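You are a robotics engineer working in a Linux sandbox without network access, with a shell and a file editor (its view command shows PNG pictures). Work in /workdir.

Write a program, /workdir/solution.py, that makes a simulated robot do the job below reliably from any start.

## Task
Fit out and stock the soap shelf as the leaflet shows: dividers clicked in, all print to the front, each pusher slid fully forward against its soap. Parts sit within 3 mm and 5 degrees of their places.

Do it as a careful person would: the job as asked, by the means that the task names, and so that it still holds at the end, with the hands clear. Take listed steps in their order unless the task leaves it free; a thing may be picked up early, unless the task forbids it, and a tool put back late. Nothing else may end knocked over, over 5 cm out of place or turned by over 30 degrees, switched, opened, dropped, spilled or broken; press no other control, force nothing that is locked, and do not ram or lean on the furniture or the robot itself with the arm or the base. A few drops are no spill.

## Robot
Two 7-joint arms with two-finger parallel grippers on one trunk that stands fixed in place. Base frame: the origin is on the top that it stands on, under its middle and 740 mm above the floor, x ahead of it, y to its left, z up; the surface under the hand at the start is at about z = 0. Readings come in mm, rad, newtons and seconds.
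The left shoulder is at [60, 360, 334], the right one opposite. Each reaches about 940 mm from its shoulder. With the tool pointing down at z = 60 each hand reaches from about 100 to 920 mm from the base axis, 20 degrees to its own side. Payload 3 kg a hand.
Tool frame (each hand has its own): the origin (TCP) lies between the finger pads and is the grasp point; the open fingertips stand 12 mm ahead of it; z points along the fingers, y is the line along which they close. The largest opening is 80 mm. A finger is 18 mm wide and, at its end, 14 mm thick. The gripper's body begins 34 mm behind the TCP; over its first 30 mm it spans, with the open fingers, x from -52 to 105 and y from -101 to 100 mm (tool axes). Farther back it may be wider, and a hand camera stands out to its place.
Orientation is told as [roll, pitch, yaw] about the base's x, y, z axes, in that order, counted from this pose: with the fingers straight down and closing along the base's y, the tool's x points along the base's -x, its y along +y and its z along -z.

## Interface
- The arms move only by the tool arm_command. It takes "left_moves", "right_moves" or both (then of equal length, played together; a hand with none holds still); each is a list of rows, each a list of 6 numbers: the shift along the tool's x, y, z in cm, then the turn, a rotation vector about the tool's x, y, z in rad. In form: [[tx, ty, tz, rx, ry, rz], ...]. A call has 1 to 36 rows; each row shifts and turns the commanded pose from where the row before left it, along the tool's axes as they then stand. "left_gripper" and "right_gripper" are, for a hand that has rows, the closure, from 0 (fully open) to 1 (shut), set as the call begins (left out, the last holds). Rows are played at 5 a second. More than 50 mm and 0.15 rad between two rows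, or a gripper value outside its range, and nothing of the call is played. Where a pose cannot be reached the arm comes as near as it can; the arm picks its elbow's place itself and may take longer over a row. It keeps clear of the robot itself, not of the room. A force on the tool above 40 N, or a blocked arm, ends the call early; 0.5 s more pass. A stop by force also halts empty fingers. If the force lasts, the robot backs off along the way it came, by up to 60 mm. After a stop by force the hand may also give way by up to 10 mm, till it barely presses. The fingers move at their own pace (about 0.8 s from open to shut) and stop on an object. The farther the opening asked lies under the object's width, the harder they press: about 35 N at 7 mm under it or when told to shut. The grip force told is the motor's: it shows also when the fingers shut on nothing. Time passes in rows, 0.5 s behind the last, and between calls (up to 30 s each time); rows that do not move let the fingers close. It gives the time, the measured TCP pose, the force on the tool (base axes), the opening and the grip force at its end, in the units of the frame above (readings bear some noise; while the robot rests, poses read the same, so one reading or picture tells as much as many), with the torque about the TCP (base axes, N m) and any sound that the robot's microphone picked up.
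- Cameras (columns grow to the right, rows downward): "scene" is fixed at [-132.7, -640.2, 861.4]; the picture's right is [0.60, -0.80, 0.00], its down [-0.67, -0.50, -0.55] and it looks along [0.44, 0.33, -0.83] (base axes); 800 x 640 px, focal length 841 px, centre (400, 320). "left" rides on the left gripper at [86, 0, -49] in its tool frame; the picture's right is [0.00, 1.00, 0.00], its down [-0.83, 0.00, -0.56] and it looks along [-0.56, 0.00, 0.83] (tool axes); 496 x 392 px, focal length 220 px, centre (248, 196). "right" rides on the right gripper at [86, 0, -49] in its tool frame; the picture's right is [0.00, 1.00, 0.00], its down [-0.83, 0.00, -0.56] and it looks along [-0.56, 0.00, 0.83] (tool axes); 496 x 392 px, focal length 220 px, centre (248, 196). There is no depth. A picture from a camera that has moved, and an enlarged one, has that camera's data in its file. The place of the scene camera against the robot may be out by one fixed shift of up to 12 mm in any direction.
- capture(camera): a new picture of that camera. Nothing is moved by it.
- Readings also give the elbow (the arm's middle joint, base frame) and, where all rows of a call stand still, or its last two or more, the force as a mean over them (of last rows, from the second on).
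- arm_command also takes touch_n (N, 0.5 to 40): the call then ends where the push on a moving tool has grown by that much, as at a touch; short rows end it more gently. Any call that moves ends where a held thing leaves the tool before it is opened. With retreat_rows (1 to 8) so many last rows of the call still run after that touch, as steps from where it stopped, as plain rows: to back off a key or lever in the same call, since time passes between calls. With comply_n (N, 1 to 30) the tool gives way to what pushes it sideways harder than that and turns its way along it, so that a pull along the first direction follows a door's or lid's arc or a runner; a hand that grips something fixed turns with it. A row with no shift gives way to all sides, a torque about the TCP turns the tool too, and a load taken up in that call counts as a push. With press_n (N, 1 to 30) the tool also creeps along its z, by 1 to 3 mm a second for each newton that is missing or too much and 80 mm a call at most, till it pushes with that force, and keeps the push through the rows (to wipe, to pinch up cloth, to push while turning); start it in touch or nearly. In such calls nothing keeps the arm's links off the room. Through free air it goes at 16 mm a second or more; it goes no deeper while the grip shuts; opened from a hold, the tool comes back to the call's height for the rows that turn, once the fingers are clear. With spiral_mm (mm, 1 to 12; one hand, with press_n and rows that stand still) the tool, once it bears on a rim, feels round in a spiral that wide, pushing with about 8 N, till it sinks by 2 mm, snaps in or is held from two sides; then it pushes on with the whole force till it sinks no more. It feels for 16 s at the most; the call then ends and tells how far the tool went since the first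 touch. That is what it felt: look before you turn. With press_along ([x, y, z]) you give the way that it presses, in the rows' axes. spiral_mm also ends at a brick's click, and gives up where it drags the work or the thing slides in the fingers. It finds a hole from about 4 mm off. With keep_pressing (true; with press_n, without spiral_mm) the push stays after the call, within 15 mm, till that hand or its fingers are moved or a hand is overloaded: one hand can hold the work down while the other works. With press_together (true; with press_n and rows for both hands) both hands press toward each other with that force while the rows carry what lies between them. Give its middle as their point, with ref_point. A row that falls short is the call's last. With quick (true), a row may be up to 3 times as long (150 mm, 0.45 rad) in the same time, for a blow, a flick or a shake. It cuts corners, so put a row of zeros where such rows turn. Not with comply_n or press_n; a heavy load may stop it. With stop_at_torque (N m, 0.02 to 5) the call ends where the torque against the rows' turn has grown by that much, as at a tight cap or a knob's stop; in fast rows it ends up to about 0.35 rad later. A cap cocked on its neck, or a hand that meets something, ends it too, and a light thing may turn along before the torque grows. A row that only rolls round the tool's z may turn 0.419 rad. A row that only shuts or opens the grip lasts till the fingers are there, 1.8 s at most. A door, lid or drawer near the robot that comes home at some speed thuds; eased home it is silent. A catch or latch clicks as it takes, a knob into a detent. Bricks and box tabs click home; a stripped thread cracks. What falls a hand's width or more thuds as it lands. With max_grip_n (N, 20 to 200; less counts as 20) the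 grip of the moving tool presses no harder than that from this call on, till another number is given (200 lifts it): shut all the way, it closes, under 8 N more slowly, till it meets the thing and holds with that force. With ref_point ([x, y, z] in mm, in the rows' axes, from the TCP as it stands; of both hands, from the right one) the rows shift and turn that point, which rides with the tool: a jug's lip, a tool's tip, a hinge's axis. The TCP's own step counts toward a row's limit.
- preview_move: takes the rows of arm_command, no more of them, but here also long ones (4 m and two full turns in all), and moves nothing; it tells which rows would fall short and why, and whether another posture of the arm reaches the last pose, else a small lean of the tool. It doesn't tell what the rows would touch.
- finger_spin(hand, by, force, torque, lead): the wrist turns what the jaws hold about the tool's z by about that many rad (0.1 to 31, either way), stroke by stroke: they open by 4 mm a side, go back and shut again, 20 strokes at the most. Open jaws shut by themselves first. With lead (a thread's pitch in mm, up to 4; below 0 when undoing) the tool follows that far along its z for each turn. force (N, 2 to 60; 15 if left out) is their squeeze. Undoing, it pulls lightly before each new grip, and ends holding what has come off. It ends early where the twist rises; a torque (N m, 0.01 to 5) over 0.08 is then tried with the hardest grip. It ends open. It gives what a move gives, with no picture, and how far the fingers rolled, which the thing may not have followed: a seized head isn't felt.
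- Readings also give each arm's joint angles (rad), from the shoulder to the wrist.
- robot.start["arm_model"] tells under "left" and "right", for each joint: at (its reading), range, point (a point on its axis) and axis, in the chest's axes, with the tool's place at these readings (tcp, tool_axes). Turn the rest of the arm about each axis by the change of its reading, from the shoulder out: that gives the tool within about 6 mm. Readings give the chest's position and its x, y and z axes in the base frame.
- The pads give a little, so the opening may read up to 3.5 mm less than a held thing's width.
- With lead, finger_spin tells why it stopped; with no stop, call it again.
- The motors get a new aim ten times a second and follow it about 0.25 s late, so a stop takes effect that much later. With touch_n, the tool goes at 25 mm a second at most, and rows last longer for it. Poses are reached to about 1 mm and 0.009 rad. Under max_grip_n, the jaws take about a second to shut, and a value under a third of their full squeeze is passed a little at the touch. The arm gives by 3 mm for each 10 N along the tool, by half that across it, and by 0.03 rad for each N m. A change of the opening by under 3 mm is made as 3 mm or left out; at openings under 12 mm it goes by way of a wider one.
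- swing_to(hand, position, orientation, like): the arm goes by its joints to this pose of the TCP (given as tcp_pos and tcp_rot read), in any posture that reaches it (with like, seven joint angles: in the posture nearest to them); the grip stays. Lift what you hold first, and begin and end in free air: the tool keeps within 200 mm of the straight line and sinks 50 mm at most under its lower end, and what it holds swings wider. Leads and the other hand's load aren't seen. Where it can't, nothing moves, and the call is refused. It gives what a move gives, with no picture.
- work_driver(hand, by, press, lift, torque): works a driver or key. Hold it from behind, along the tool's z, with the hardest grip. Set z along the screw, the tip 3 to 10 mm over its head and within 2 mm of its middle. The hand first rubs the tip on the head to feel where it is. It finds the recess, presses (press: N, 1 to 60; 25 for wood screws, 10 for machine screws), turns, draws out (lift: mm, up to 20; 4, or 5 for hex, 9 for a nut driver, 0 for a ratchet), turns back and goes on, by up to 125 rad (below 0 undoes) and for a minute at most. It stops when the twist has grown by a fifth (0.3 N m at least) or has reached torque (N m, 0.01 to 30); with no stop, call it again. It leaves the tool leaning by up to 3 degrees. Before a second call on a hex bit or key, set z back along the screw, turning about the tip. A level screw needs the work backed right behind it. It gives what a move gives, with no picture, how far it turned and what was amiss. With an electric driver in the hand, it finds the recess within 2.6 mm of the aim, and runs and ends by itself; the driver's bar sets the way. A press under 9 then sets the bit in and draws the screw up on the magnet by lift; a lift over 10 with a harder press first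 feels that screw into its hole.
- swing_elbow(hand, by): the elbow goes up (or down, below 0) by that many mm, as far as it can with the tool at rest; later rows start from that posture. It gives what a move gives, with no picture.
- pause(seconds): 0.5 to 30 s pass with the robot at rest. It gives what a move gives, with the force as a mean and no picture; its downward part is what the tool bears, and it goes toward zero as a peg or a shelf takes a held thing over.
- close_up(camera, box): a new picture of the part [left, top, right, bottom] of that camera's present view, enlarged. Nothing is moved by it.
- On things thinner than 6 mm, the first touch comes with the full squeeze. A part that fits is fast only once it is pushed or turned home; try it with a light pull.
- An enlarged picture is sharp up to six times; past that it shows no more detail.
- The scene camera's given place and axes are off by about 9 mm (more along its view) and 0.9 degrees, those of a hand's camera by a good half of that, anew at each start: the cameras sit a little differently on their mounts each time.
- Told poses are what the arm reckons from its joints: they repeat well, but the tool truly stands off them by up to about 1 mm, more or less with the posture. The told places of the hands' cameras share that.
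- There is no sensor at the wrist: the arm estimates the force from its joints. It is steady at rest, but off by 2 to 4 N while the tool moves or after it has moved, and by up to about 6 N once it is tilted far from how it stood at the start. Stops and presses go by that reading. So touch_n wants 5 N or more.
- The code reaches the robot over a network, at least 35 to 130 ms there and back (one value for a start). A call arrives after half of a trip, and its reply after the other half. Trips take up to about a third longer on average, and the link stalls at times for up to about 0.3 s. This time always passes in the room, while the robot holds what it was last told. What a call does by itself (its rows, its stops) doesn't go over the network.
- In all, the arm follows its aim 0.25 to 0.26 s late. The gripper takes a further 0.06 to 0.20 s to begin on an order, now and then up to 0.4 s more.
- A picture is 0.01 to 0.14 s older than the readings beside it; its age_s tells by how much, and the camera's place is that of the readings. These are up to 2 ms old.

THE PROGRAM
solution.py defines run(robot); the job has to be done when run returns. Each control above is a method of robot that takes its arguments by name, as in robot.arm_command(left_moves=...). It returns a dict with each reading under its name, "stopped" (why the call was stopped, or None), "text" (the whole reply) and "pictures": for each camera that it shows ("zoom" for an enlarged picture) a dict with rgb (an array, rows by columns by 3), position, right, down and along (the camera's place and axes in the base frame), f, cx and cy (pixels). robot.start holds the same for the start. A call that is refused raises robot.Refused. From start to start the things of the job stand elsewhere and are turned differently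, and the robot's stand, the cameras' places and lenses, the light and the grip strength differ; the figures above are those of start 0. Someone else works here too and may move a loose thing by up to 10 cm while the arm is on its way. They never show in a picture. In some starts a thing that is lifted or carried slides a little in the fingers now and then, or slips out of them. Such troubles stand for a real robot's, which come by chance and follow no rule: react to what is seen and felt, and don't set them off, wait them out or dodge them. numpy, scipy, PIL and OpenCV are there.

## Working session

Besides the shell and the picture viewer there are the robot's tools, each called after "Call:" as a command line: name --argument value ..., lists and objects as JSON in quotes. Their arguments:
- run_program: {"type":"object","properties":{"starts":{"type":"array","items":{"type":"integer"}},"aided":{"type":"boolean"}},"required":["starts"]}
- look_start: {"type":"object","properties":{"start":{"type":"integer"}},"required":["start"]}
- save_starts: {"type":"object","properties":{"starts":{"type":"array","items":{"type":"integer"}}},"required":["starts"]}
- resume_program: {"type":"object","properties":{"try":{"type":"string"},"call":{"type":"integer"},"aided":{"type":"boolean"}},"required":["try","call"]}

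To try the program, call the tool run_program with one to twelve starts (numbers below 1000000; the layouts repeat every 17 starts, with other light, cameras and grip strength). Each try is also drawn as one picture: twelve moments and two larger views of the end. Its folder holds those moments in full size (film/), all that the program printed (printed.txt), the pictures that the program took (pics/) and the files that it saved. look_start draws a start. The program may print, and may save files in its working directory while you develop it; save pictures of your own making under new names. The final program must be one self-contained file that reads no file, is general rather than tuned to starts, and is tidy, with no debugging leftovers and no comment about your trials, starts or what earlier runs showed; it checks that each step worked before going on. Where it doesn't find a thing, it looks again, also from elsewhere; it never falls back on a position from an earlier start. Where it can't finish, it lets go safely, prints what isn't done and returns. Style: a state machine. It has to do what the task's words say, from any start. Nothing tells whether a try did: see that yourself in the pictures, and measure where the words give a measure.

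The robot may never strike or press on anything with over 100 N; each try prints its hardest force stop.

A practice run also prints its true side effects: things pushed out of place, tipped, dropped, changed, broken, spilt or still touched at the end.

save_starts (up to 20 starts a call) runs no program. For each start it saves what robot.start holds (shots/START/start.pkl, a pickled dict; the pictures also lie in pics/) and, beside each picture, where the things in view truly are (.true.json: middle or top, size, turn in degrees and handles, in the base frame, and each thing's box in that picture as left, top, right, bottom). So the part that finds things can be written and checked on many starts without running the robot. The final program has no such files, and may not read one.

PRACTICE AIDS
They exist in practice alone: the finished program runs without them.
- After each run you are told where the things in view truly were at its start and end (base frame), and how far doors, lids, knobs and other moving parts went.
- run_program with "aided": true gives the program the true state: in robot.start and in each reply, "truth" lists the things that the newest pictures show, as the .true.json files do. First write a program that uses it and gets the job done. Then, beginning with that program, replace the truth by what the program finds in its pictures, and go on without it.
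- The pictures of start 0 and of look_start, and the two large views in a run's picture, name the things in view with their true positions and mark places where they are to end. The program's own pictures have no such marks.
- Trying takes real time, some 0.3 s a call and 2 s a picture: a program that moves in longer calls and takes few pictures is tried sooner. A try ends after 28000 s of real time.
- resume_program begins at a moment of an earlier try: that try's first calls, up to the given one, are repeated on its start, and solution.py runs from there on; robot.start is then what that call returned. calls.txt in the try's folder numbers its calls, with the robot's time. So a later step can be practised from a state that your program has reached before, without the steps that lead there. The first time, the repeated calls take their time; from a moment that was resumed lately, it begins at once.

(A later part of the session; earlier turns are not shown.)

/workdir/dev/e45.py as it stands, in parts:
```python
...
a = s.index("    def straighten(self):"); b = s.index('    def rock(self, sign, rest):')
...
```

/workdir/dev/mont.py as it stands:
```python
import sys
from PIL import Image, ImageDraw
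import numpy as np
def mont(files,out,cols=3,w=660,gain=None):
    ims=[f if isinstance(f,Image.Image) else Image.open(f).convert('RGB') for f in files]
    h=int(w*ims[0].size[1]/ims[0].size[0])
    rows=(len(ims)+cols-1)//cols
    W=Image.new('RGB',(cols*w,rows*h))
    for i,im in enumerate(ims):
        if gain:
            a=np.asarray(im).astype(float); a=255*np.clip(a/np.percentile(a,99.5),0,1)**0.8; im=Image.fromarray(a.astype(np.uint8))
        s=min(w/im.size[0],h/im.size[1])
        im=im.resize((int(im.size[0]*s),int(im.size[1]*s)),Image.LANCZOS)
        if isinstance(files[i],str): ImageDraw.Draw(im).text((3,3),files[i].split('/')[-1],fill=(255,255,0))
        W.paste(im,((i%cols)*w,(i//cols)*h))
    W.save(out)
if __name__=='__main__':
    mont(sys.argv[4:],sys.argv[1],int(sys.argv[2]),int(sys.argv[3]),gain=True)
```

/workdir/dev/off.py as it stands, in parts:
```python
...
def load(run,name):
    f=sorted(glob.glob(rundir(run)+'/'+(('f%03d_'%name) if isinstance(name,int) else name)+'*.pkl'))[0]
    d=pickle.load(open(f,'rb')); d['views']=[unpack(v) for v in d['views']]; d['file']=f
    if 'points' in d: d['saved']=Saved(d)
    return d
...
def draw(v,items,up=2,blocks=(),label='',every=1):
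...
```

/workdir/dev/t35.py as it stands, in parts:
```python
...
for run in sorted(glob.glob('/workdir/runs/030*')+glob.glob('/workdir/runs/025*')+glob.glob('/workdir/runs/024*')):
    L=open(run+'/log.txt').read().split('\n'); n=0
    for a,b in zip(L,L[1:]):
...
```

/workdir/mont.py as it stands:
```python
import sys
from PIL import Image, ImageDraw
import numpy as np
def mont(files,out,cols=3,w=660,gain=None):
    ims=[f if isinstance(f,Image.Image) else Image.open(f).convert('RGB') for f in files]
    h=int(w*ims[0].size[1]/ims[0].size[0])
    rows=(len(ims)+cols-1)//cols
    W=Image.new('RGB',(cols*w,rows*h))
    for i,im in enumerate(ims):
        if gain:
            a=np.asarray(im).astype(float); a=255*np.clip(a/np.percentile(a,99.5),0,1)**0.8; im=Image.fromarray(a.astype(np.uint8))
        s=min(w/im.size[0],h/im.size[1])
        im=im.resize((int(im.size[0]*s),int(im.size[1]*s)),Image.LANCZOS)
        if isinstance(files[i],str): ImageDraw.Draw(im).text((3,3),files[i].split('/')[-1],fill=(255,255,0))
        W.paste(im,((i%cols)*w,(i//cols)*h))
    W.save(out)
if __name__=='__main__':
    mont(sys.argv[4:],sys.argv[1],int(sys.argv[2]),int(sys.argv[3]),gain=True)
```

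View /workdir/v/a.png

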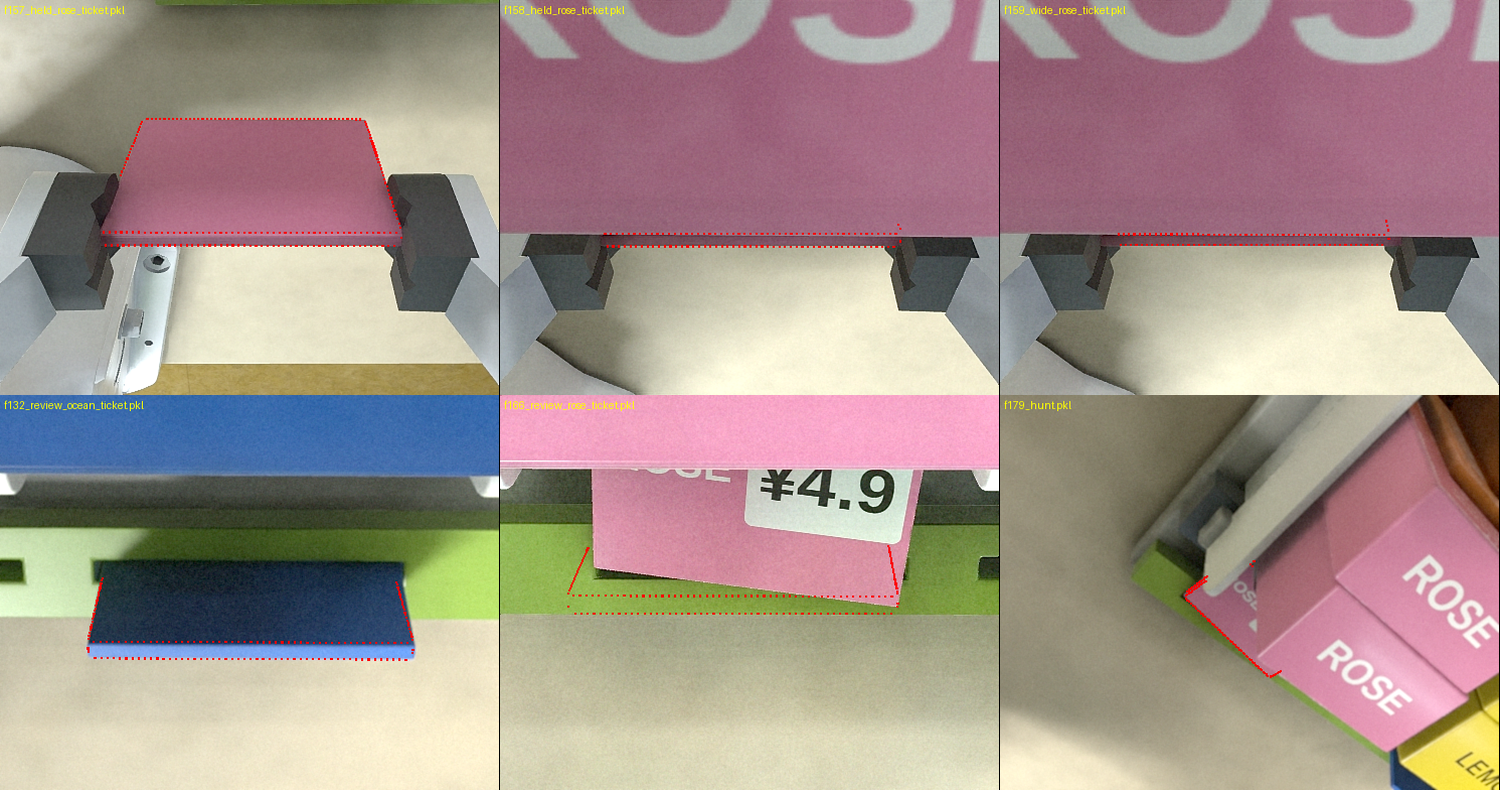

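```bash
cd /workdir; grep -n "^class \|^def \|    def " src/40_vision.py; sed -n '/^class Fit/,/^def calibrate/p' src/40_vision.py
```

```text
22:def log_colours(rgb):
27:def sample(image, pixels):
36:class Camera:
39:    def __init__(self, picture):
45:    def window(self, tool, points):
55:class View:
58:    def __init__(self, picture, camera, tool_position, hands):
69:    def pose(self):
72:    def project(self, points):
79:    def sees(self, points, blocks=()):
84:    def cue(self, name):
90:    def make_cue(self, name):
121:    def render(self, blocks):
143:    def edges_near(self, tolerance):
149:    def learn_table(self):
156:class Ground:
159:    def __init__(self, x0, x1, y0, y1, cell):
163:    def column(self, views, cue, heights):
177:    def stencil(self, rectangles, yaw, rim):
189:    def spots(self, footprints, rim, yaws, count, spacing, allowed=None):
207:    def clear_of(self, blocks, margin, z=20):
212:class Trace:
215:    def __init__(self, view, shape, pose, blocks, pivot):
230:    def worth(self, chosen, changes, edges):
243:    def nearest(self, reach):
258:def fair_weights(traces):
265:def robust_step(jacobian, error, spread, drift, floor=0.3):
277:class Fit:
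284:    def __init__(self, views, shape, guess, spread, blocks=(), pivot=(0, 0, 0)):
296:    def pose(self):
299:    def traces(self):
304:    def search(self):
328:    def refine(self, reach):
344:def steady_fit(views, shape, guess, spread, blocks):
354:def calibrate(camera, shelf, marks):
358:    def errors(x):
382:def word_picture(flavour):
390:def read_print(views, part, pose, blocks):
class Fit:
    """The pose near a guess at which a shape's edges lie on those of the pictures.

    The spread tells how far off the guess may be: three shifts and three turns in the shape's
    axes, about the pivot. Support is the share of visible edge points that found their edge.
    """

    def __init__(self, views, shape, guess, spread, blocks=(), pivot=(0, 0, 0)):
        self.views, self.shape, self.guess = views, shape, guess
        self.blocks, self.pivot = list(blocks), np.array(pivot, float)
        self.spread = np.maximum(np.array(spread, float), 1e-5)
        self.change, self.support, self.marks = np.zeros(6), 0.0, []
        self.visible = sum(len(trace.points) for trace in self.traces())
        if self.visible:
            self.search()
            for reach in (3, 2, 2):
                self.refine(reach)

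    @property
    def pose(self):
        return self.guess @ frame(*self.pivot) @ nudge(self.change) @ frame(*-self.pivot)

    def traces(self):
        traces = [Trace(v, self.shape, self.pose, self.blocks, self.pivot) for v in self.views]
        traces = [t for t in traces if len(t.points)]
        return traces if sum(len(t.points) for t in traces) > 12 else []

    def search(self):
        """Try many poses within the spread, keeping the best while the tolerance narrows."""
        random, traces = np.random.default_rng(0), self.traces()
        swings = [np.percentile(np.linalg.norm(t.jacobian * self.spread, axis=1), 80) for t in traces]
        weights = fair_weights(traces)
        drawn = np.bincount(random.choice(len(weights), 400, p=weights), minlength=len(weights))
        drawn = np.split(drawn, np.cumsum([len(t.points) for t in traces]))
        tries = random.uniform(-1, 1, (1500, 6)) * self.spread
        tries[0] = 0
        scan = np.linspace(-1, 1, 81)[:, None] * self.spread
        for share in (1 / 8, 1 / 16, 1 / 32, 1 / 64, 1 / 128):
            score = -0.5 * ((tries / self.spread) ** 2).sum(1)
            for trace, swing, count in zip(traces, swings, drawn):
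                if count.any():
                    edges = trace.view.edges_near(min(swing * share + 0.5, 20))
                    score += trace.worth(count > 0, tries, edges) @ count[count > 0]
            best = tries[np.argsort(-score)[:20]]
            if max(swings) * share < 0.5:
                break
            near = best.repeat(40, 0) + random.normal(0, share, (800, 6)) * self.spread
            lines = [np.where(np.arange(6) == axis, scan, best[0]) for axis in range(6)]
            tries = np.clip(np.concatenate([best, near, *lines]), -self.spread, self.spread)
        self.change = best[0]

    def refine(self, reach):
        traces = self.traces()
        found = [t.nearest(reach) for t in traces]
        if sum(good.sum() for _, good in found) < 8:
            self.support = 0.0
            return
        self.marks = [(t.view, t.points[good], t.across[good],
                       t.pixels[good] + offset[good, None] * t.across[good])
                      for t, (offset, good) in zip(traces, found)]
        jacobian = np.concatenate([t.jacobian for t in traces])
        offset, good = (np.concatenate(part) for part in zip(*found))
        step = robust_step(jacobian[good], offset[good], self.spread / 2, self.change)
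        self.change += step
        self.support = fair_weights(traces) @ (good & (abs(offset - jacobian @ step) < 1.3))


def steady_fit(views, shape, guess, spread, blocks):
    """A fit that takes a thing to have stayed where it was, unless it fits clearly better elsewhere."""
    fit = Fit(views, shape, guess, np.minimum(spread, 2), blocks)
    if fit.support > 0.88 or max(spread) <= 2:
        return fit
    moved = Fit(views, shape, guess, spread, blocks)
    margin = 0.05 + 40 / max(fit.visible, 1) if fit.support > 0.6 else 0
    return moved if moved.support > fit.support + margin else fit


def calibrate(camera, shelf, marks):
```

```bash
cd /workdir; cat src/30_shapes.py | sed -n 1,232p; cat dev/off.py
```

```text
# ------------------------------------------------------------------------ the things of the job

FLAVOURS = ('rose', 'lemon', 'ocean')
LANE_Y = {'rose': 66.0, 'lemon': 0.0, 'ocean': -66.0}
DIVIDER_Y = (99.0, 33.0, -33.0, -99.0)
STOP_X, TICKET_X, SIGN_X = -77.3, -116.1, 83.0
LANE_FRONT = -72.0                 # where the first box of a lane stands against the rail
PUSHER_HOME = 50.3                 # the face of a pusher that is drawn back
STORED_Z, SEAT_Z = 4.0, 12.0       # the foot of a part in its holder, and in the shelf
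RUNNER_Z, STRIP_Z, RAIL_Z = 16.0, 23.0, 27.0


def outline(x0, x1, y0, y1, z):
    corners = [(x0, y0, z), (x1, y0, z), (x1, y1, z), (x0, y1, z)]
    return list(zip(corners, corners[1:] + corners[:1]))


def opening(x, y, length, width, z):
    return outline(x - length / 2, x + length / 2, y - width / 2, y + width / 2, z)


def block_edges(x0, x1, y0, y1, z0, z1):
    posts = [((x, y, z0), (x, y, z1)) for x in (x0, x1) for y in (y0, y1)]
    return outline(x0, x1, y0, y1, z0) + outline(x0, x1, y0, y1, z1) + posts


def along_edges(edges, spacing):
    points, ways = [], []
    for a, b in np.array(edges, float):
        count = max(2, int(np.linalg.norm(b - a) / spacing))
        points.append(a + (b - a) * np.linspace(0, 1, count + 2)[1:-1, None])
        ways.append(np.tile(unit(b - a), (count, 1)))
    return np.concatenate(points), np.concatenate(ways)


class Shape:
    """Blocks that fill a thing, and points along the edges by which it is recognised."""

    def __init__(self, blocks, edges=None, spacing=2.0):
        self.blocks = blocks
        self.low = np.min(blocks, 0)[0::2].astype(float)
        self.high = np.max(blocks, 0)[1::2].astype(float)
        self.bounds = np.column_stack([self.low, self.high]).ravel()
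        self.height, self.middle = self.high[2], (self.low + self.high) / 2
        self.corners = np.array(list(itertools.product(*self.bounds.reshape(3, 2))))
        every_edge = sum((block_edges(*block) for block in blocks), [])
        self.hull = along_edges(every_edge, 6.0)[0]
        self.points, self.ways = along_edges(edges or every_edge, spacing)

    def placed(self, pose):
        return [(pose, block) for block in self.blocks]

    def skin(self):
        """Points spread over the faces, and the outward normals scaled by the area of each."""
        pitch, points, normals = np.sqrt(np.sort(self.high - self.low)[1:].prod()) / 8, [], []
        for block, axis, side in itertools.product(self.blocks, range(3), (0, 1)):
            limits = np.reshape(block, (3, 2))
            counts = np.ceil(np.diff(limits)[:, 0] / pitch).astype(int)
            counts[axis] = 1
            axes = [np.linspace(*limits[k], 2 * counts[k] + 1)[1::2] for k in range(3)]
            axes[axis] = [limits[axis, side]]
            area = np.delete(np.diff(limits)[:, 0] / counts, axis).prod()
            points += itertools.product(*axes)
            normals += [np.eye(3)[axis] * area * (2 * side - 1)] * counts.prod()
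        return np.float32(points), np.float32(normals)

    def foot(self, pose):
        """The height of the lowest point."""
        return apply(pose, self.hull)[:, 2].min()

    def levelled(self, pose):
        """The pose with a nearly level face made level, and on the table if it is nearly there."""
        up = max((*pose[:3, :3].T, *-pose[:3, :3].T), key=lambda axis: axis[2])
        if up[2] > 0.998:
            middle = apply(pose, self.middle)
            pose = frame(*middle) @ nudge(np.r_[0, 0, 0, np.cross(up, Z)]) @ frame(*-middle) @ pose
        foot = self.foot(pose)
        return raised(pose, -foot) if foot < 2 else pose

    def flips(self, *axes):
        """The half turns about these axes through the middle, after no turn at all."""
        return [np.eye(4)] + [frame(*self.middle) @ nudge(np.r_[0, 0, 0, np.pi * axis])
                              @ frame(*-self.middle) for axis in axes]

    def balls(self):
        """Small balls (x, y, z, radius) that stand in for the thing while it is carried."""
        axes = [np.linspace(lo + 3, hi - 3, int((hi - lo) / 45) + 2) if hi - lo > 14 else [0.0]
                for lo, hi in zip(self.low, self.high)]
        grid = np.array(list(itertools.product(*axes)))
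        grid = grid[Solids(self.placed(np.eye(4))).distance(grid) < 1]
        return np.c_[grid, np.full(len(grid), 4.0)]


class Group:
    """Things that sit in the same holder, to be recognised like one shape."""

    def __init__(self, things):
        self.members = [(thing.shape, thing.seat) for thing in things]
        self.points = np.concatenate([apply(seat, s.points) for s, seat in self.members])
        self.ways = np.concatenate([s.ways @ seat[:3, :3].T for s, seat in self.members])

    def placed(self, pose):
        return sum((shape.placed(pose @ seat) for shape, seat in self.members), [])


def shelf_shape():
    blocks = [(-94, -72, -112, 112, 0, RAIL_Z), (72, 94, -112, 112, 0, RAIL_Z),
              (-125, -108, -112, 112, 0, STRIP_Z), (-125, 94, -114, 114, 0, SEAT_Z)]
    blocks += [(-72, 72, y + side - 3, y + side + 3, 0, RUNNER_Z)
               for y in LANE_Y.values() for side in (-20, 20)]
    edges = sum((outline(*b[:4], b[5]) for b in blocks[:3]), [])
    edges += opening(SIGN_X, 0, 4.45, 45.2, RAIL_Z)
    for x, y in itertools.product((-83, 83), DIVIDER_Y):
        edges += opening(x, y, 14.8, 12.7, RAIL_Z)
    for y in LANE_Y.values():
        edges += opening(STOP_X, y, 4.3, 45.1, RAIL_Z) + opening(TICKET_X, y, 4.0, 53.5, STRIP_Z)
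    return Shape(blocks, edges, 2.5)


def divider_shape():
    pegs = [(x - 7, x + 7, -6, 6, 0, 19) for x in (-83, 83)]
    edges = outline(-82, 82, -1.5, 1.5, 52)[0::2] + sum((block_edges(*p) for p in pegs), [])
    edges += [((x, y, 19), (x, y, 44)) for x in (-90, 90) for y in (-1.5, 1.5)]
    return Shape([(-90, 90, -1.5, 1.5, 15, 52), (-72, 72, -1.5, 1.5, 2, 16)] + pegs, edges, 1.5)


def plate_shape(width, height):
    """A plate with softened edges. Seen edge-on, only its corners tell where it is: they count most."""
    side, ends = width / 2 - 0.3, (0.3, height - 0.3)
    rims = [edge for edge in block_edges(-1.5, 1.5, -side, side, *ends) if edge[0][0] == edge[1][0]]
    corners = [((-0.8, y, z), (0.8, y, z)) for y in (-side, side) for z in ends]
    return Shape([(-1.5, 1.5, -width / 2, width / 2, 0, height)], rims + 5 * corners, 1.0)


def sign_shape():
    stem, bar = (-1.5, 1.5, -22, 22, 0, 103), (-1.5, 1.5, -100, 100, 103, 155)
    return Shape([stem, bar])


SHELF = shelf_shape()
DIVIDER = divider_shape()
SIGN = sign_shape()
STOP = plate_shape(44, 46)
TICKET = plate_shape(52, 33)
BOX = Shape([(-16, 16, -29, 29, 0, 88)], block_edges(-15.75, 15.75, -28.75, 28.75, 0.25, 87.75))
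PUSHER = Shape([(0, 3.7, -19.8, 19.8, 0, 69.5), (3.7, 19, -5.8, 5.8, 0, 61.5)])
HOLDER = Shape([(-115, 115, -36, 36, 0, 16)])
RACK = Shape([(-95, -72, -70, 70, 0, 12), (72, 95, -70, 70, 0, 12), (-72, 72, -70, 70, 0, STORED_Z)])
STAND = Shape([(-30, 30, -50, 50, 0, 30)])
LEAFLET = Shape([(0, 4, -210, 210, 0, 297)], spacing=6.0)
LEAFLET_SEAT = frame(z=8, pitch=np.radians(30))
POST = Shape([(-46, 46, -46, 46, 0, 85), (-120, 78, -29, 29, 85, 105)])
BOOM = Shape([(-20, 20, -20, 20, 0, 1100)], spacing=500)
TABLE = frame(), (-300, 800, -900, 900, -50, 0)
ARM_BASE = Shape([(-154, 66, -88, 88, 0, 70), (-100, 58, -58, 58, 70, 140),
                  (-56, 56, -56, 56, 140, 240)])


@functools.lru_cache(maxsize=200)
def hand_shape(width, camera=True):
    blocks = [(-21, 21, -101, 101, -58, -34), (-32, 32, -101, 101, -100, -58),
              (-52, -28, -17, 17, -86, -44)]
    if camera:
        blocks += [(75, 111, -24, 24, -88, -47.5), (30, 76, -14, 14, -88, -62)]
    for side in (1, -1):
        blocks.append((-9, 9, *sorted(side * (width / 2 + np.array([0, 14]))), -12, 12))
        blocks.append((-12, 12, *sorted(side * (width / 2 + np.array([3, 26]))), -34, -12))
    return Shape(blocks, spacing=50.0)


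def hand_balls(width):
    balls = [(0, y, -66, 32) for y in (-72, -36, 0, 36, 72)]
    balls += [(91, 0, -67, 31), (52, 0, -75, 22), (-36, 0, -66, 24), (-15, -60, -135, 28)]
    for side in (1, -1):
        balls += [(0, side * (width / 2 + 7), 1, 13), (0, side * (width / 2 + 14), -22, 16)]
    return np.array(balls, float)


class Thing:
    """Something with a shape. It sits on the table, or in a host: a holder, the shelf or a hand."""

    def __init__(self, name, shape, seat, host=None, flavour=None):
        self.name, self.shape, self.flavour = name, shape, flavour
        self.seat, self.host = seat, host
        self.flips = shape.flips()     # the turns by which its pose may still be mistaken
        self.last_seen = []            # where it was before it went missing

    @property
    def pose(self):
        return self.seat if self.host is None else self.host.pose @ self.seat

    def held(self):
        return self.host is not None and not isinstance(self.host, Thing)

    def stands(self):
        """Whether its place is known and it is not in a hand."""
        return self.seat is not None and not self.held() and (self.host is None or self.host.stands())

    def put(self, pose, host):
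        self.seat, self.host = pose if host is None else inverse(host.pose) @ pose, host

    def middle(self):
        return apply(self.pose, self.shape.middle)

    def corners(self, margin):
        """The corners of a box that is so much larger than the thing."""
        corners = self.shape.corners
        return apply(self.pose, corners + margin * np.sign(corners - self.shape.middle))


def unseen(x0, x1, y0, y1, height):
    """A part of the table that the arms keep out of, up to some height."""
    return Thing('unseen', Shape([(x0, x1, y0, y1, 0, height)], spacing=500), frame())


def blocks_of(things):
    return sum((thing.shape.placed(thing.pose) for thing in things), [])


def gap(shape, poses, posed_shapes):
    """The least gap between a shape, at any of these poses, and other shapes."""
    solids = Solids(sum((other.placed(pose) for other, pose in posed_shapes), []))
    edges = np.concatenate([apply(pose, other.hull) for other, pose in posed_shapes])
    own, least = Solids(shape.placed(np.eye(4))), np.inf
    for pose in poses:
        local = apply(inverse(pose), edges)
        local = local[((local > shape.low - 15) & (local < shape.high + 15)).all(1)]
        least = min(least, solids.distance(apply(pose, shape.hull)).min(),
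                    own.distance(local).min(initial=np.inf))
    return least
import pickle,time,json,glob,os,sys
for _f in sorted(glob.glob('/workdir/src/*.py'))+['/workdir/dev/hooks.py']: exec(compile(open(_f).read(),_f,'exec'))
from PIL import Image, ImageDraw
from mont import mont
LAY=json.load(open('/workdir/v/layouts.json'))
def unpack(d):
    c=Camera.__new__(Camera); c.mount=d['mount']; c.table=d['table']; c.drawn=frame(86.0, 0.0, -49.0, pitch=-0.5975) @ frame(yaw=np.pi / 2)
    v=View.__new__(View); v.camera=c; v.rgb=d['rgb']; v.hands=d['hands']; v.tool=d['tool']; v.f=d['f']; v.centre=d['centre']; v.size=np.array(v.rgb.shape[1::-1]); v.cache={}
    return v
class Saved:
    def __init__(s,d): s.points,s.ways,s.own=d['points'],d['ways'],d['own']
    def placed(s,p): return [(p@a,b) for a,b in s.own]
def rundir(r):
    if os.path.isdir('/workdir/runs/'+r): return '/workdir/runs/'+r
    return sorted(glob.glob('/workdir/runs/%s*'%r))[-1] if not os.path.isdir(r) else r
def load(run,name):
    f=sorted(glob.glob(rundir(run)+'/'+(('f%03d_'%name) if isinstance(name,int) else name)+'*.pkl'))[0]
    d=pickle.load(open(f,'rb')); d['views']=[unpack(v) for v in d['views']]; d['file']=f
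    if 'points' in d: d['saved']=Saved(d)
    return d
def gray(a,s=1): return Image.fromarray(np.uint8(np.clip(a*255*s,0,255))).convert('RGB')
def draw(v,items,up=2,blocks=(),label='',every=1):
    a=v.rgb.astype(float); a=255*np.clip(a/np.percentile(a,99.5),0,1)**0.7
    im=Image.fromarray(a.astype(np.uint8)).resize((a.shape[1]*up,a.shape[0]*up),Image.BICUBIC); d=ImageDraw.Draw(im)
    B=list(blocks)+[x for s,p in items for x in s.placed(p)]
    for k,(s,p) in enumerate(items):
        px,ok=v.sees(apply(p,s.points[::every]),B)
        for u in (px[ok]+.5)*up-.5: d.rectangle([u[0]-.6,u[1]-.6,u[0]+.6,u[1]+.6],fill=[(255,0,0),(0,255,255),(255,0,255)][k%3])
    d.text((4,4),label,fill=(255,255,0))
    return im
import __main__
class Refused(Exception): pass
__main__.Refused=Refused
def job_at(run,name): return _restore(sorted(glob.glob(rundir(run)+'/s*%s*.pkl'%name))[-1],None)[0]
```

```bash
cd /workdir; for s in 4 6 9 7 12; do echo "# $s"; grep -E "LEAN front|VERDICT" runs/038_start$s/log.txt | cut -c1-200 | tail -7; done; grep -B2 -A0 "TROUBLE" runs/038_start{4,6,9}/log.txt | grep -v "^--" | cut -d/ -f2- | sed 's/\/log.txt//' | cut -c1-170; sed -n 55,82p src/40_vision.py
```

```text
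# 4
   LEAN front stop 1.7 true 0
   LEAN front stop 1.7 true 0
   LEAN front stop 1.3 true 0
   LEAN front stop 1.4 true 0
   LEAN front stop 1.3 true 0
   LEAN front stop 1.0 true 0
VERDICT ['divider ?']
# 6
   LEAN front stop 0.7 true 0
   LEAN front stop -2.8 true 4
   LEAN front stop 0.5 true 0
   LEAN front stop 0.9 true 0
   LEAN front stop -3.2 true 4
   LEAN front stop 0.8 true 0
VERDICT ['divider ?', 'front stop [-1.2  0.5  0. ] tilt 4 yaw 0']
# 9
   LEAN front stop 5.6 true 0
   LEAN front stop 1.3 true 0
   LEAN front stop 4.6 true 3
   LEAN front stop 1.2 true 0
   LEAN front stop 0.9 true 0
   LEAN front stop 3.7 true 3
VERDICT ['divider ?']
# 7
   LEAN front stop 0.9 true 0
   LEAN front stop 1.2 true 0
   LEAN front stop 1.3 true 0
   LEAN front stop 0.7 true 0
   LEAN front stop 1.0 true 0
   LEAN front stop 1.3 true 0
VERDICT ['divider ?', 'rose ticket [1.3 0.2 0.5] tilt 4 yaw -0']
# 12
   LEAN front stop -0.9 true 2
   LEAN front stop -2.9 true 5
   LEAN front stop 5.3 true 0
   LEAN front stop -0.8 true 2
   LEAN front stop -2.7 true 5
   LEAN front stop 1.4 true 0
VERDICT ['divider ?', 'front stop [-1.8  0.4  0. ] tilt 5 yaw -0']
038_start4-    glide r [ 159.  -558.4   61.8] err [ 0.5 -0.3  0.6] [ 1. -2. -2.] F [ 0. -0.  0.] w 68.2  
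038_start4-   fit 119 resting ocean ticket sup 0.48 n 164 d [0.56 0.2  0.93] [ 4.9 -0.2 10.3]
038_start4:TROUBLE the ocean ticket is not where it was
038_start4-== gauge  call 1116 t=1826 real=1039
038_start4-   fit 217 shelf sup 0.52 n 216 d [0.62 0.18 0.23] [-0.1  0.  -0.2]
038_start4:TROUBLE the shelf is not where it was
038_start6-   closed 31.7 [-0.1  0.8  1.1] [-0.09  0.25 -0.52 -0.   -0.01 -0.  ]
038_start6-    glide r [334.  276.2 112.4] err [-0.   0.3 -0.2] [-6.  4. -1.] F [-0.  0. -2.] w 31.7  
038_start6:TROUBLE the rose soap has slipped out of the right hand
038_start6-    glide r [363.1 296.8  83. ] err [ 0.4 -0.1 -0. ] [ 5.  0. -2.] F [0. 1. 0.] w 47.9 {'touch_n': 7} 
038_start6-   closed 31.7 [0.7 1.4 0.3] [-0.18 -0.47 -0.1  -0.   -0.    0.  ]
038_start6:TROUBLE the rose soap has slipped out of the right hand
038_start6-    glide l [92.2 28.4 83. ] err [ 0.2 -0.3  0.7] [-0. -1.  2.] F [1. 2. 0.] w 73.6 {'touch_n': 7} 
038_start6-   closed 57.8 [ 0.8  2.  -0.1] [ 0.01  0.21 -0.7  -0.    0.   -0.  ]
038_start6:TROUBLE the ocean soap has slipped out of the left hand
038_start6-    swing r [ 428. -667.  371.] [ 0.75 -0.8  -1.16  2.17 -0.73  1.42  0.4 ] dq 0.06  
038_start6-   fit 175 stand sup 0.51 n 304 d [-1.15 -0.36  0.5 ] [-0.   0.  -4.6]
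038_start6:TROUBLE the sign is not where it was
038_start6-== approach  call 1110 t=1715 real=933
038_start6-   fit 178 stand sup 0.51 n 302 d [-0.39 -0.56  0.64] [-0.   0.   0.3]
038_start6:TROUBLE the sign is not where it was
038_start9-== hand_over  call 692 t=1039 real=538
038_start9-   meetings 22 [4.7, 6.3, 5.0, 5.9, 5.5, 7.8, 7.2, 6.9, 7.1, 7.9, 6.2, 5.2]
038_start9:TROUBLE the ocean ticket has slipped out of the left hand
038_start9-    swing l [334. 189. 243.] [-0.28 -0.85  0.87  2.83  0.76  1.09 -2.45] dq 0.06  
038_start9-   fit 161 stand sup 0.44 n 404 d [-1.96 -9.66  0.07] [-0.   0.  54.3]
038_start9:TROUBLE the sign is not where it was
class View:
    """One picture of a hand camera, with the pose of the hand and what stood in its way."""

    def __init__(self, picture, camera, tool_position, hands):
        self.camera, self.rgb, self.hands = camera, picture['rgb'], hands
        axes = orthonormal(np.column_stack([picture['right'], picture['down'], picture['along']]))
        self.tool = np.eye(4)
        self.tool[:3, :3], self.tool[:3, 3] = axes @ camera.drawn[:3, :3].T, tool_position
        self.f = picture['f']
        self.centre = np.array([picture['cx'], picture['cy']]) - 0.5
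        self.size = np.array(self.rgb.shape[1::-1])
        self.cache = {}

    @property
    def pose(self):
        return self.tool @ self.camera.mount

    def project(self, points):
        """Pixels of points, and whether they lie within the picture."""
        local = apply(inverse(self.pose), points)
        depth = np.maximum(local[..., 2:], 1e-3)
        pixels = local[..., :2] / depth * self.f + self.centre
        return pixels, ((pixels > 3) & (pixels < self.size - 4) & (depth > 15)).all(-1)

    def sees(self, points, blocks=()):
        pixels, inside = self.project(points)
        inside[inside] = ~Solids(self.hands + list(blocks)).hide(points[inside], self.pose[:3, 3])
        return pixels, inside
```

```bash
cd /workdir; grep -E "lean front|stand sup|fit 119|fit 217" runs/038_start{4,6,9,12}/log.txt | cut -d/ -f2- | sed 's/\/log.txt//' | cut -c1-120 | grep -E "start12|start9|stand|fit 119|fit 217"
```

```text
038_start4:   fit 119 resting ocean ticket sup 0.48 n 164 d [0.56 0.2  0.93] [ 4.9 -0.2 10.3]
038_start4:   fit 188 stand sup 0.74 n 451 d [-1.81  0.98  0.21] [-0.  0. -4.]
038_start4:   fit 217 shelf sup 0.52 n 216 d [0.62 0.18 0.23] [-0.1  0.  -0.2]
038_start6:   fit 096 stand sup 0.80 n 2563 d [-0.53 -1.88  1.12] [ 0.   0.  -0.4]
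038_start6:   fit 102 stand sup 0.78 n 2394 d [-0.5   0.07  0.91] [ 0.   0.  -0.4]
038_start6:   fit 119 hunt sup 0.95 n 866 d [-0.25  0.73  2.04] [ 12.5 -38.2  -4.5]
038_start6:   fit 175 stand sup 0.51 n 304 d [-1.15 -0.36  0.5 ] [-0.   0.  -4.6]
038_start6:   fit 176 stand sup 0.85 n 3061 d [-0.64  0.47  1.14] [ 0.  0. -2.]
038_start6:   fit 178 stand sup 0.51 n 302 d [-0.39 -0.56  0.64] [-0.   0.   0.3]
038_start6:   fit 179 stand sup 0.83 n 3059 d [0.12 0.06 1.4 ] [ 0.  0. -1.]
038_start6:   fit 181 stand sup 0.65 n 456 d [ 1.58 -0.47  0.26] [-0.   0.   5.1]
038_start6:   fit 217 lean rose ticket sup 0.92 n 210 d [0.07 1.4  0.23] [-0.6  3.9 -2.3]
038_start9:   fit 119 holder sup 0.91 n 494 d [ 1.28 -0.6   0.85] [-0.   0.   9.2]
038_start9:   fit 161 stand sup 0.44 n 404 d [-1.96 -9.66  0.07] [-0.   0.  54.3]
038_start9:   fit 162 stand sup 0.82 n 3120 d [-0.7  -9.71  1.88] [-0.   0.  99.1]
038_start9:   fit 165 stand sup 0.81 n 448 d [-0.11 -0.45  0.76] [-0.  -0.   6.6]
038_start9:   fit 188 lean front stop sup 0.94 n 168 d [-0.03  0.56  0.08] [ 0.4 22.1  0.4]
038_start9:   fit 189 lean front stop sup 0.76 n 197 d [0.15 0.21 0.17] [ 0.5  9.2 -4. ]
038_start9:   fit 190 lean front stop sup 0.78 n 197 d [-0.01  0.96  0.22] [-0.1 75.8  0.8]
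038_start9:   fit 197 lean front stop sup 0.89 n 197 d [0.1  1.29 0.12] [-0.8 24.6 -0.8]
038_start9:   fit 198 lean front stop sup 0.83 n 165 d [-0.11  0.56  0.11] [ 0.3 18.3 -1.5]
038_start9:   fit 199 lean front stop sup 0.89 n 154 d [0.13 1.21 0.37] [-0.3 54.2 -2.7]
038_start9:   fit 206 lean front stop sup 0.66 n 193 d [0.05 1.57 0.16] [ -1.1 124.8   2.4]
038_start9:   fit 207 lean front stop sup 0.96 n 155 d [0.04 1.37 0.2 ] [ 0.7 28.6 -1.3]
038_start9:   fit 208 lean front stop sup 0.58 n 142 d [0.04 0.27 0.1 ] [ -0.  101.5   0.4]
038_start9:   fit 215 lean front stop sup 0.94 n 189 d [0.19 1.27 0.23] [-0.9 21.4 -0.5]
038_start9:   fit 216 lean front stop sup 0.83 n 150 d [-0.03  0.22  0.21] [ 0.4 20.5 -2. ]
038_start9:   fit 217 lean front stop sup 0.94 n 132 d [0.24 0.47 0.22] [-0.4 75.8 -3.8]
038_start12:   fit 119 held rose ticket sup 0.87 n 227 d [ 0.22 -0.09 -0.04] [ 2.1  5.2 -1.5]
038_start12:   fit 147 stand sup 0.65 n 448 d [ 0.36 -0.42  0.45] [-0.  -0.  -2.1]
038_start12:   fit 170 lean front stop sup 0.74 n 153 d [-0.11  1.09  0.21] [ -0.2 -18.3   5.5]
038_start12:   fit 171 lean front stop sup 0.85 n 197 d [-0.07  0.62  0.16] [ -0.1 -65.6   1.9]
038_start12:   fit 172 lean front stop sup 0.94 n 117 d [ 0.05 -0.03  0.  ] [-0.7 27.7  1.4]
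038_start12:   fit 179 lean front stop sup 0.74 n 153 d [-0.1   1.01  0.12] [ -0.6 -18.7   5.9]
038_start12:   fit 180 lean front stop sup 0.82 n 187 d [0.01 0.58 0.17] [ -0.1 -64.8   1.4]
038_start12:   fit 181 lean front stop sup 0.97 n 117 d [0.09 0.04 0.09] [-0.7 24.9  0.1]
038_start12:   fit 188 lean front stop sup 0.82 n 133 d [-0.12  1.4   0.2 ] [ -0.9 -17.3   5.6]
038_start12:   fit 189 lean front stop sup 0.82 n 192 d [0.07 0.54 0.15] [ -0.4 -66.5   1.9]
038_start12:   fit 190 lean front stop sup 0.75 n 109 d [0.04 0.75 0.08] [ -0.2 116.6   0.2]
038_start12:   fit 197 lean front stop sup 0.79 n 153 d [-0.14  0.96  0.18] [  0.1 -14.2   4.7]
038_start12:   fit 198 lean front stop sup 0.91 n 197 d [-0.02  0.71  0.12] [ -0.1 -60.7   0.1]
038_start12:   fit 199 lean front stop sup 0.91 n 119 d [0.07 0.06 0.08] [-0.5 28.7  0.4]
```

```bash
cd /workdir/dev; python3 - <<'E'
from off import *
ims=[]
for run,k in (('038_start12',198),('038_start12',190),('038_start12',199),('038_start9',190),('038_start6',175),('038_start9',161),('038_start4',119),('038_start4',217),('038_start4',188)):
    d=load(run,k); ims.append(draw(d['views'][0],[(d['saved'],d['pose'])],1,d['blocks'],run+os.path.basename(d['file'])))
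mont(ims,'/workdir/v/a.png',3,500)
E
```

```text
(no output)
```

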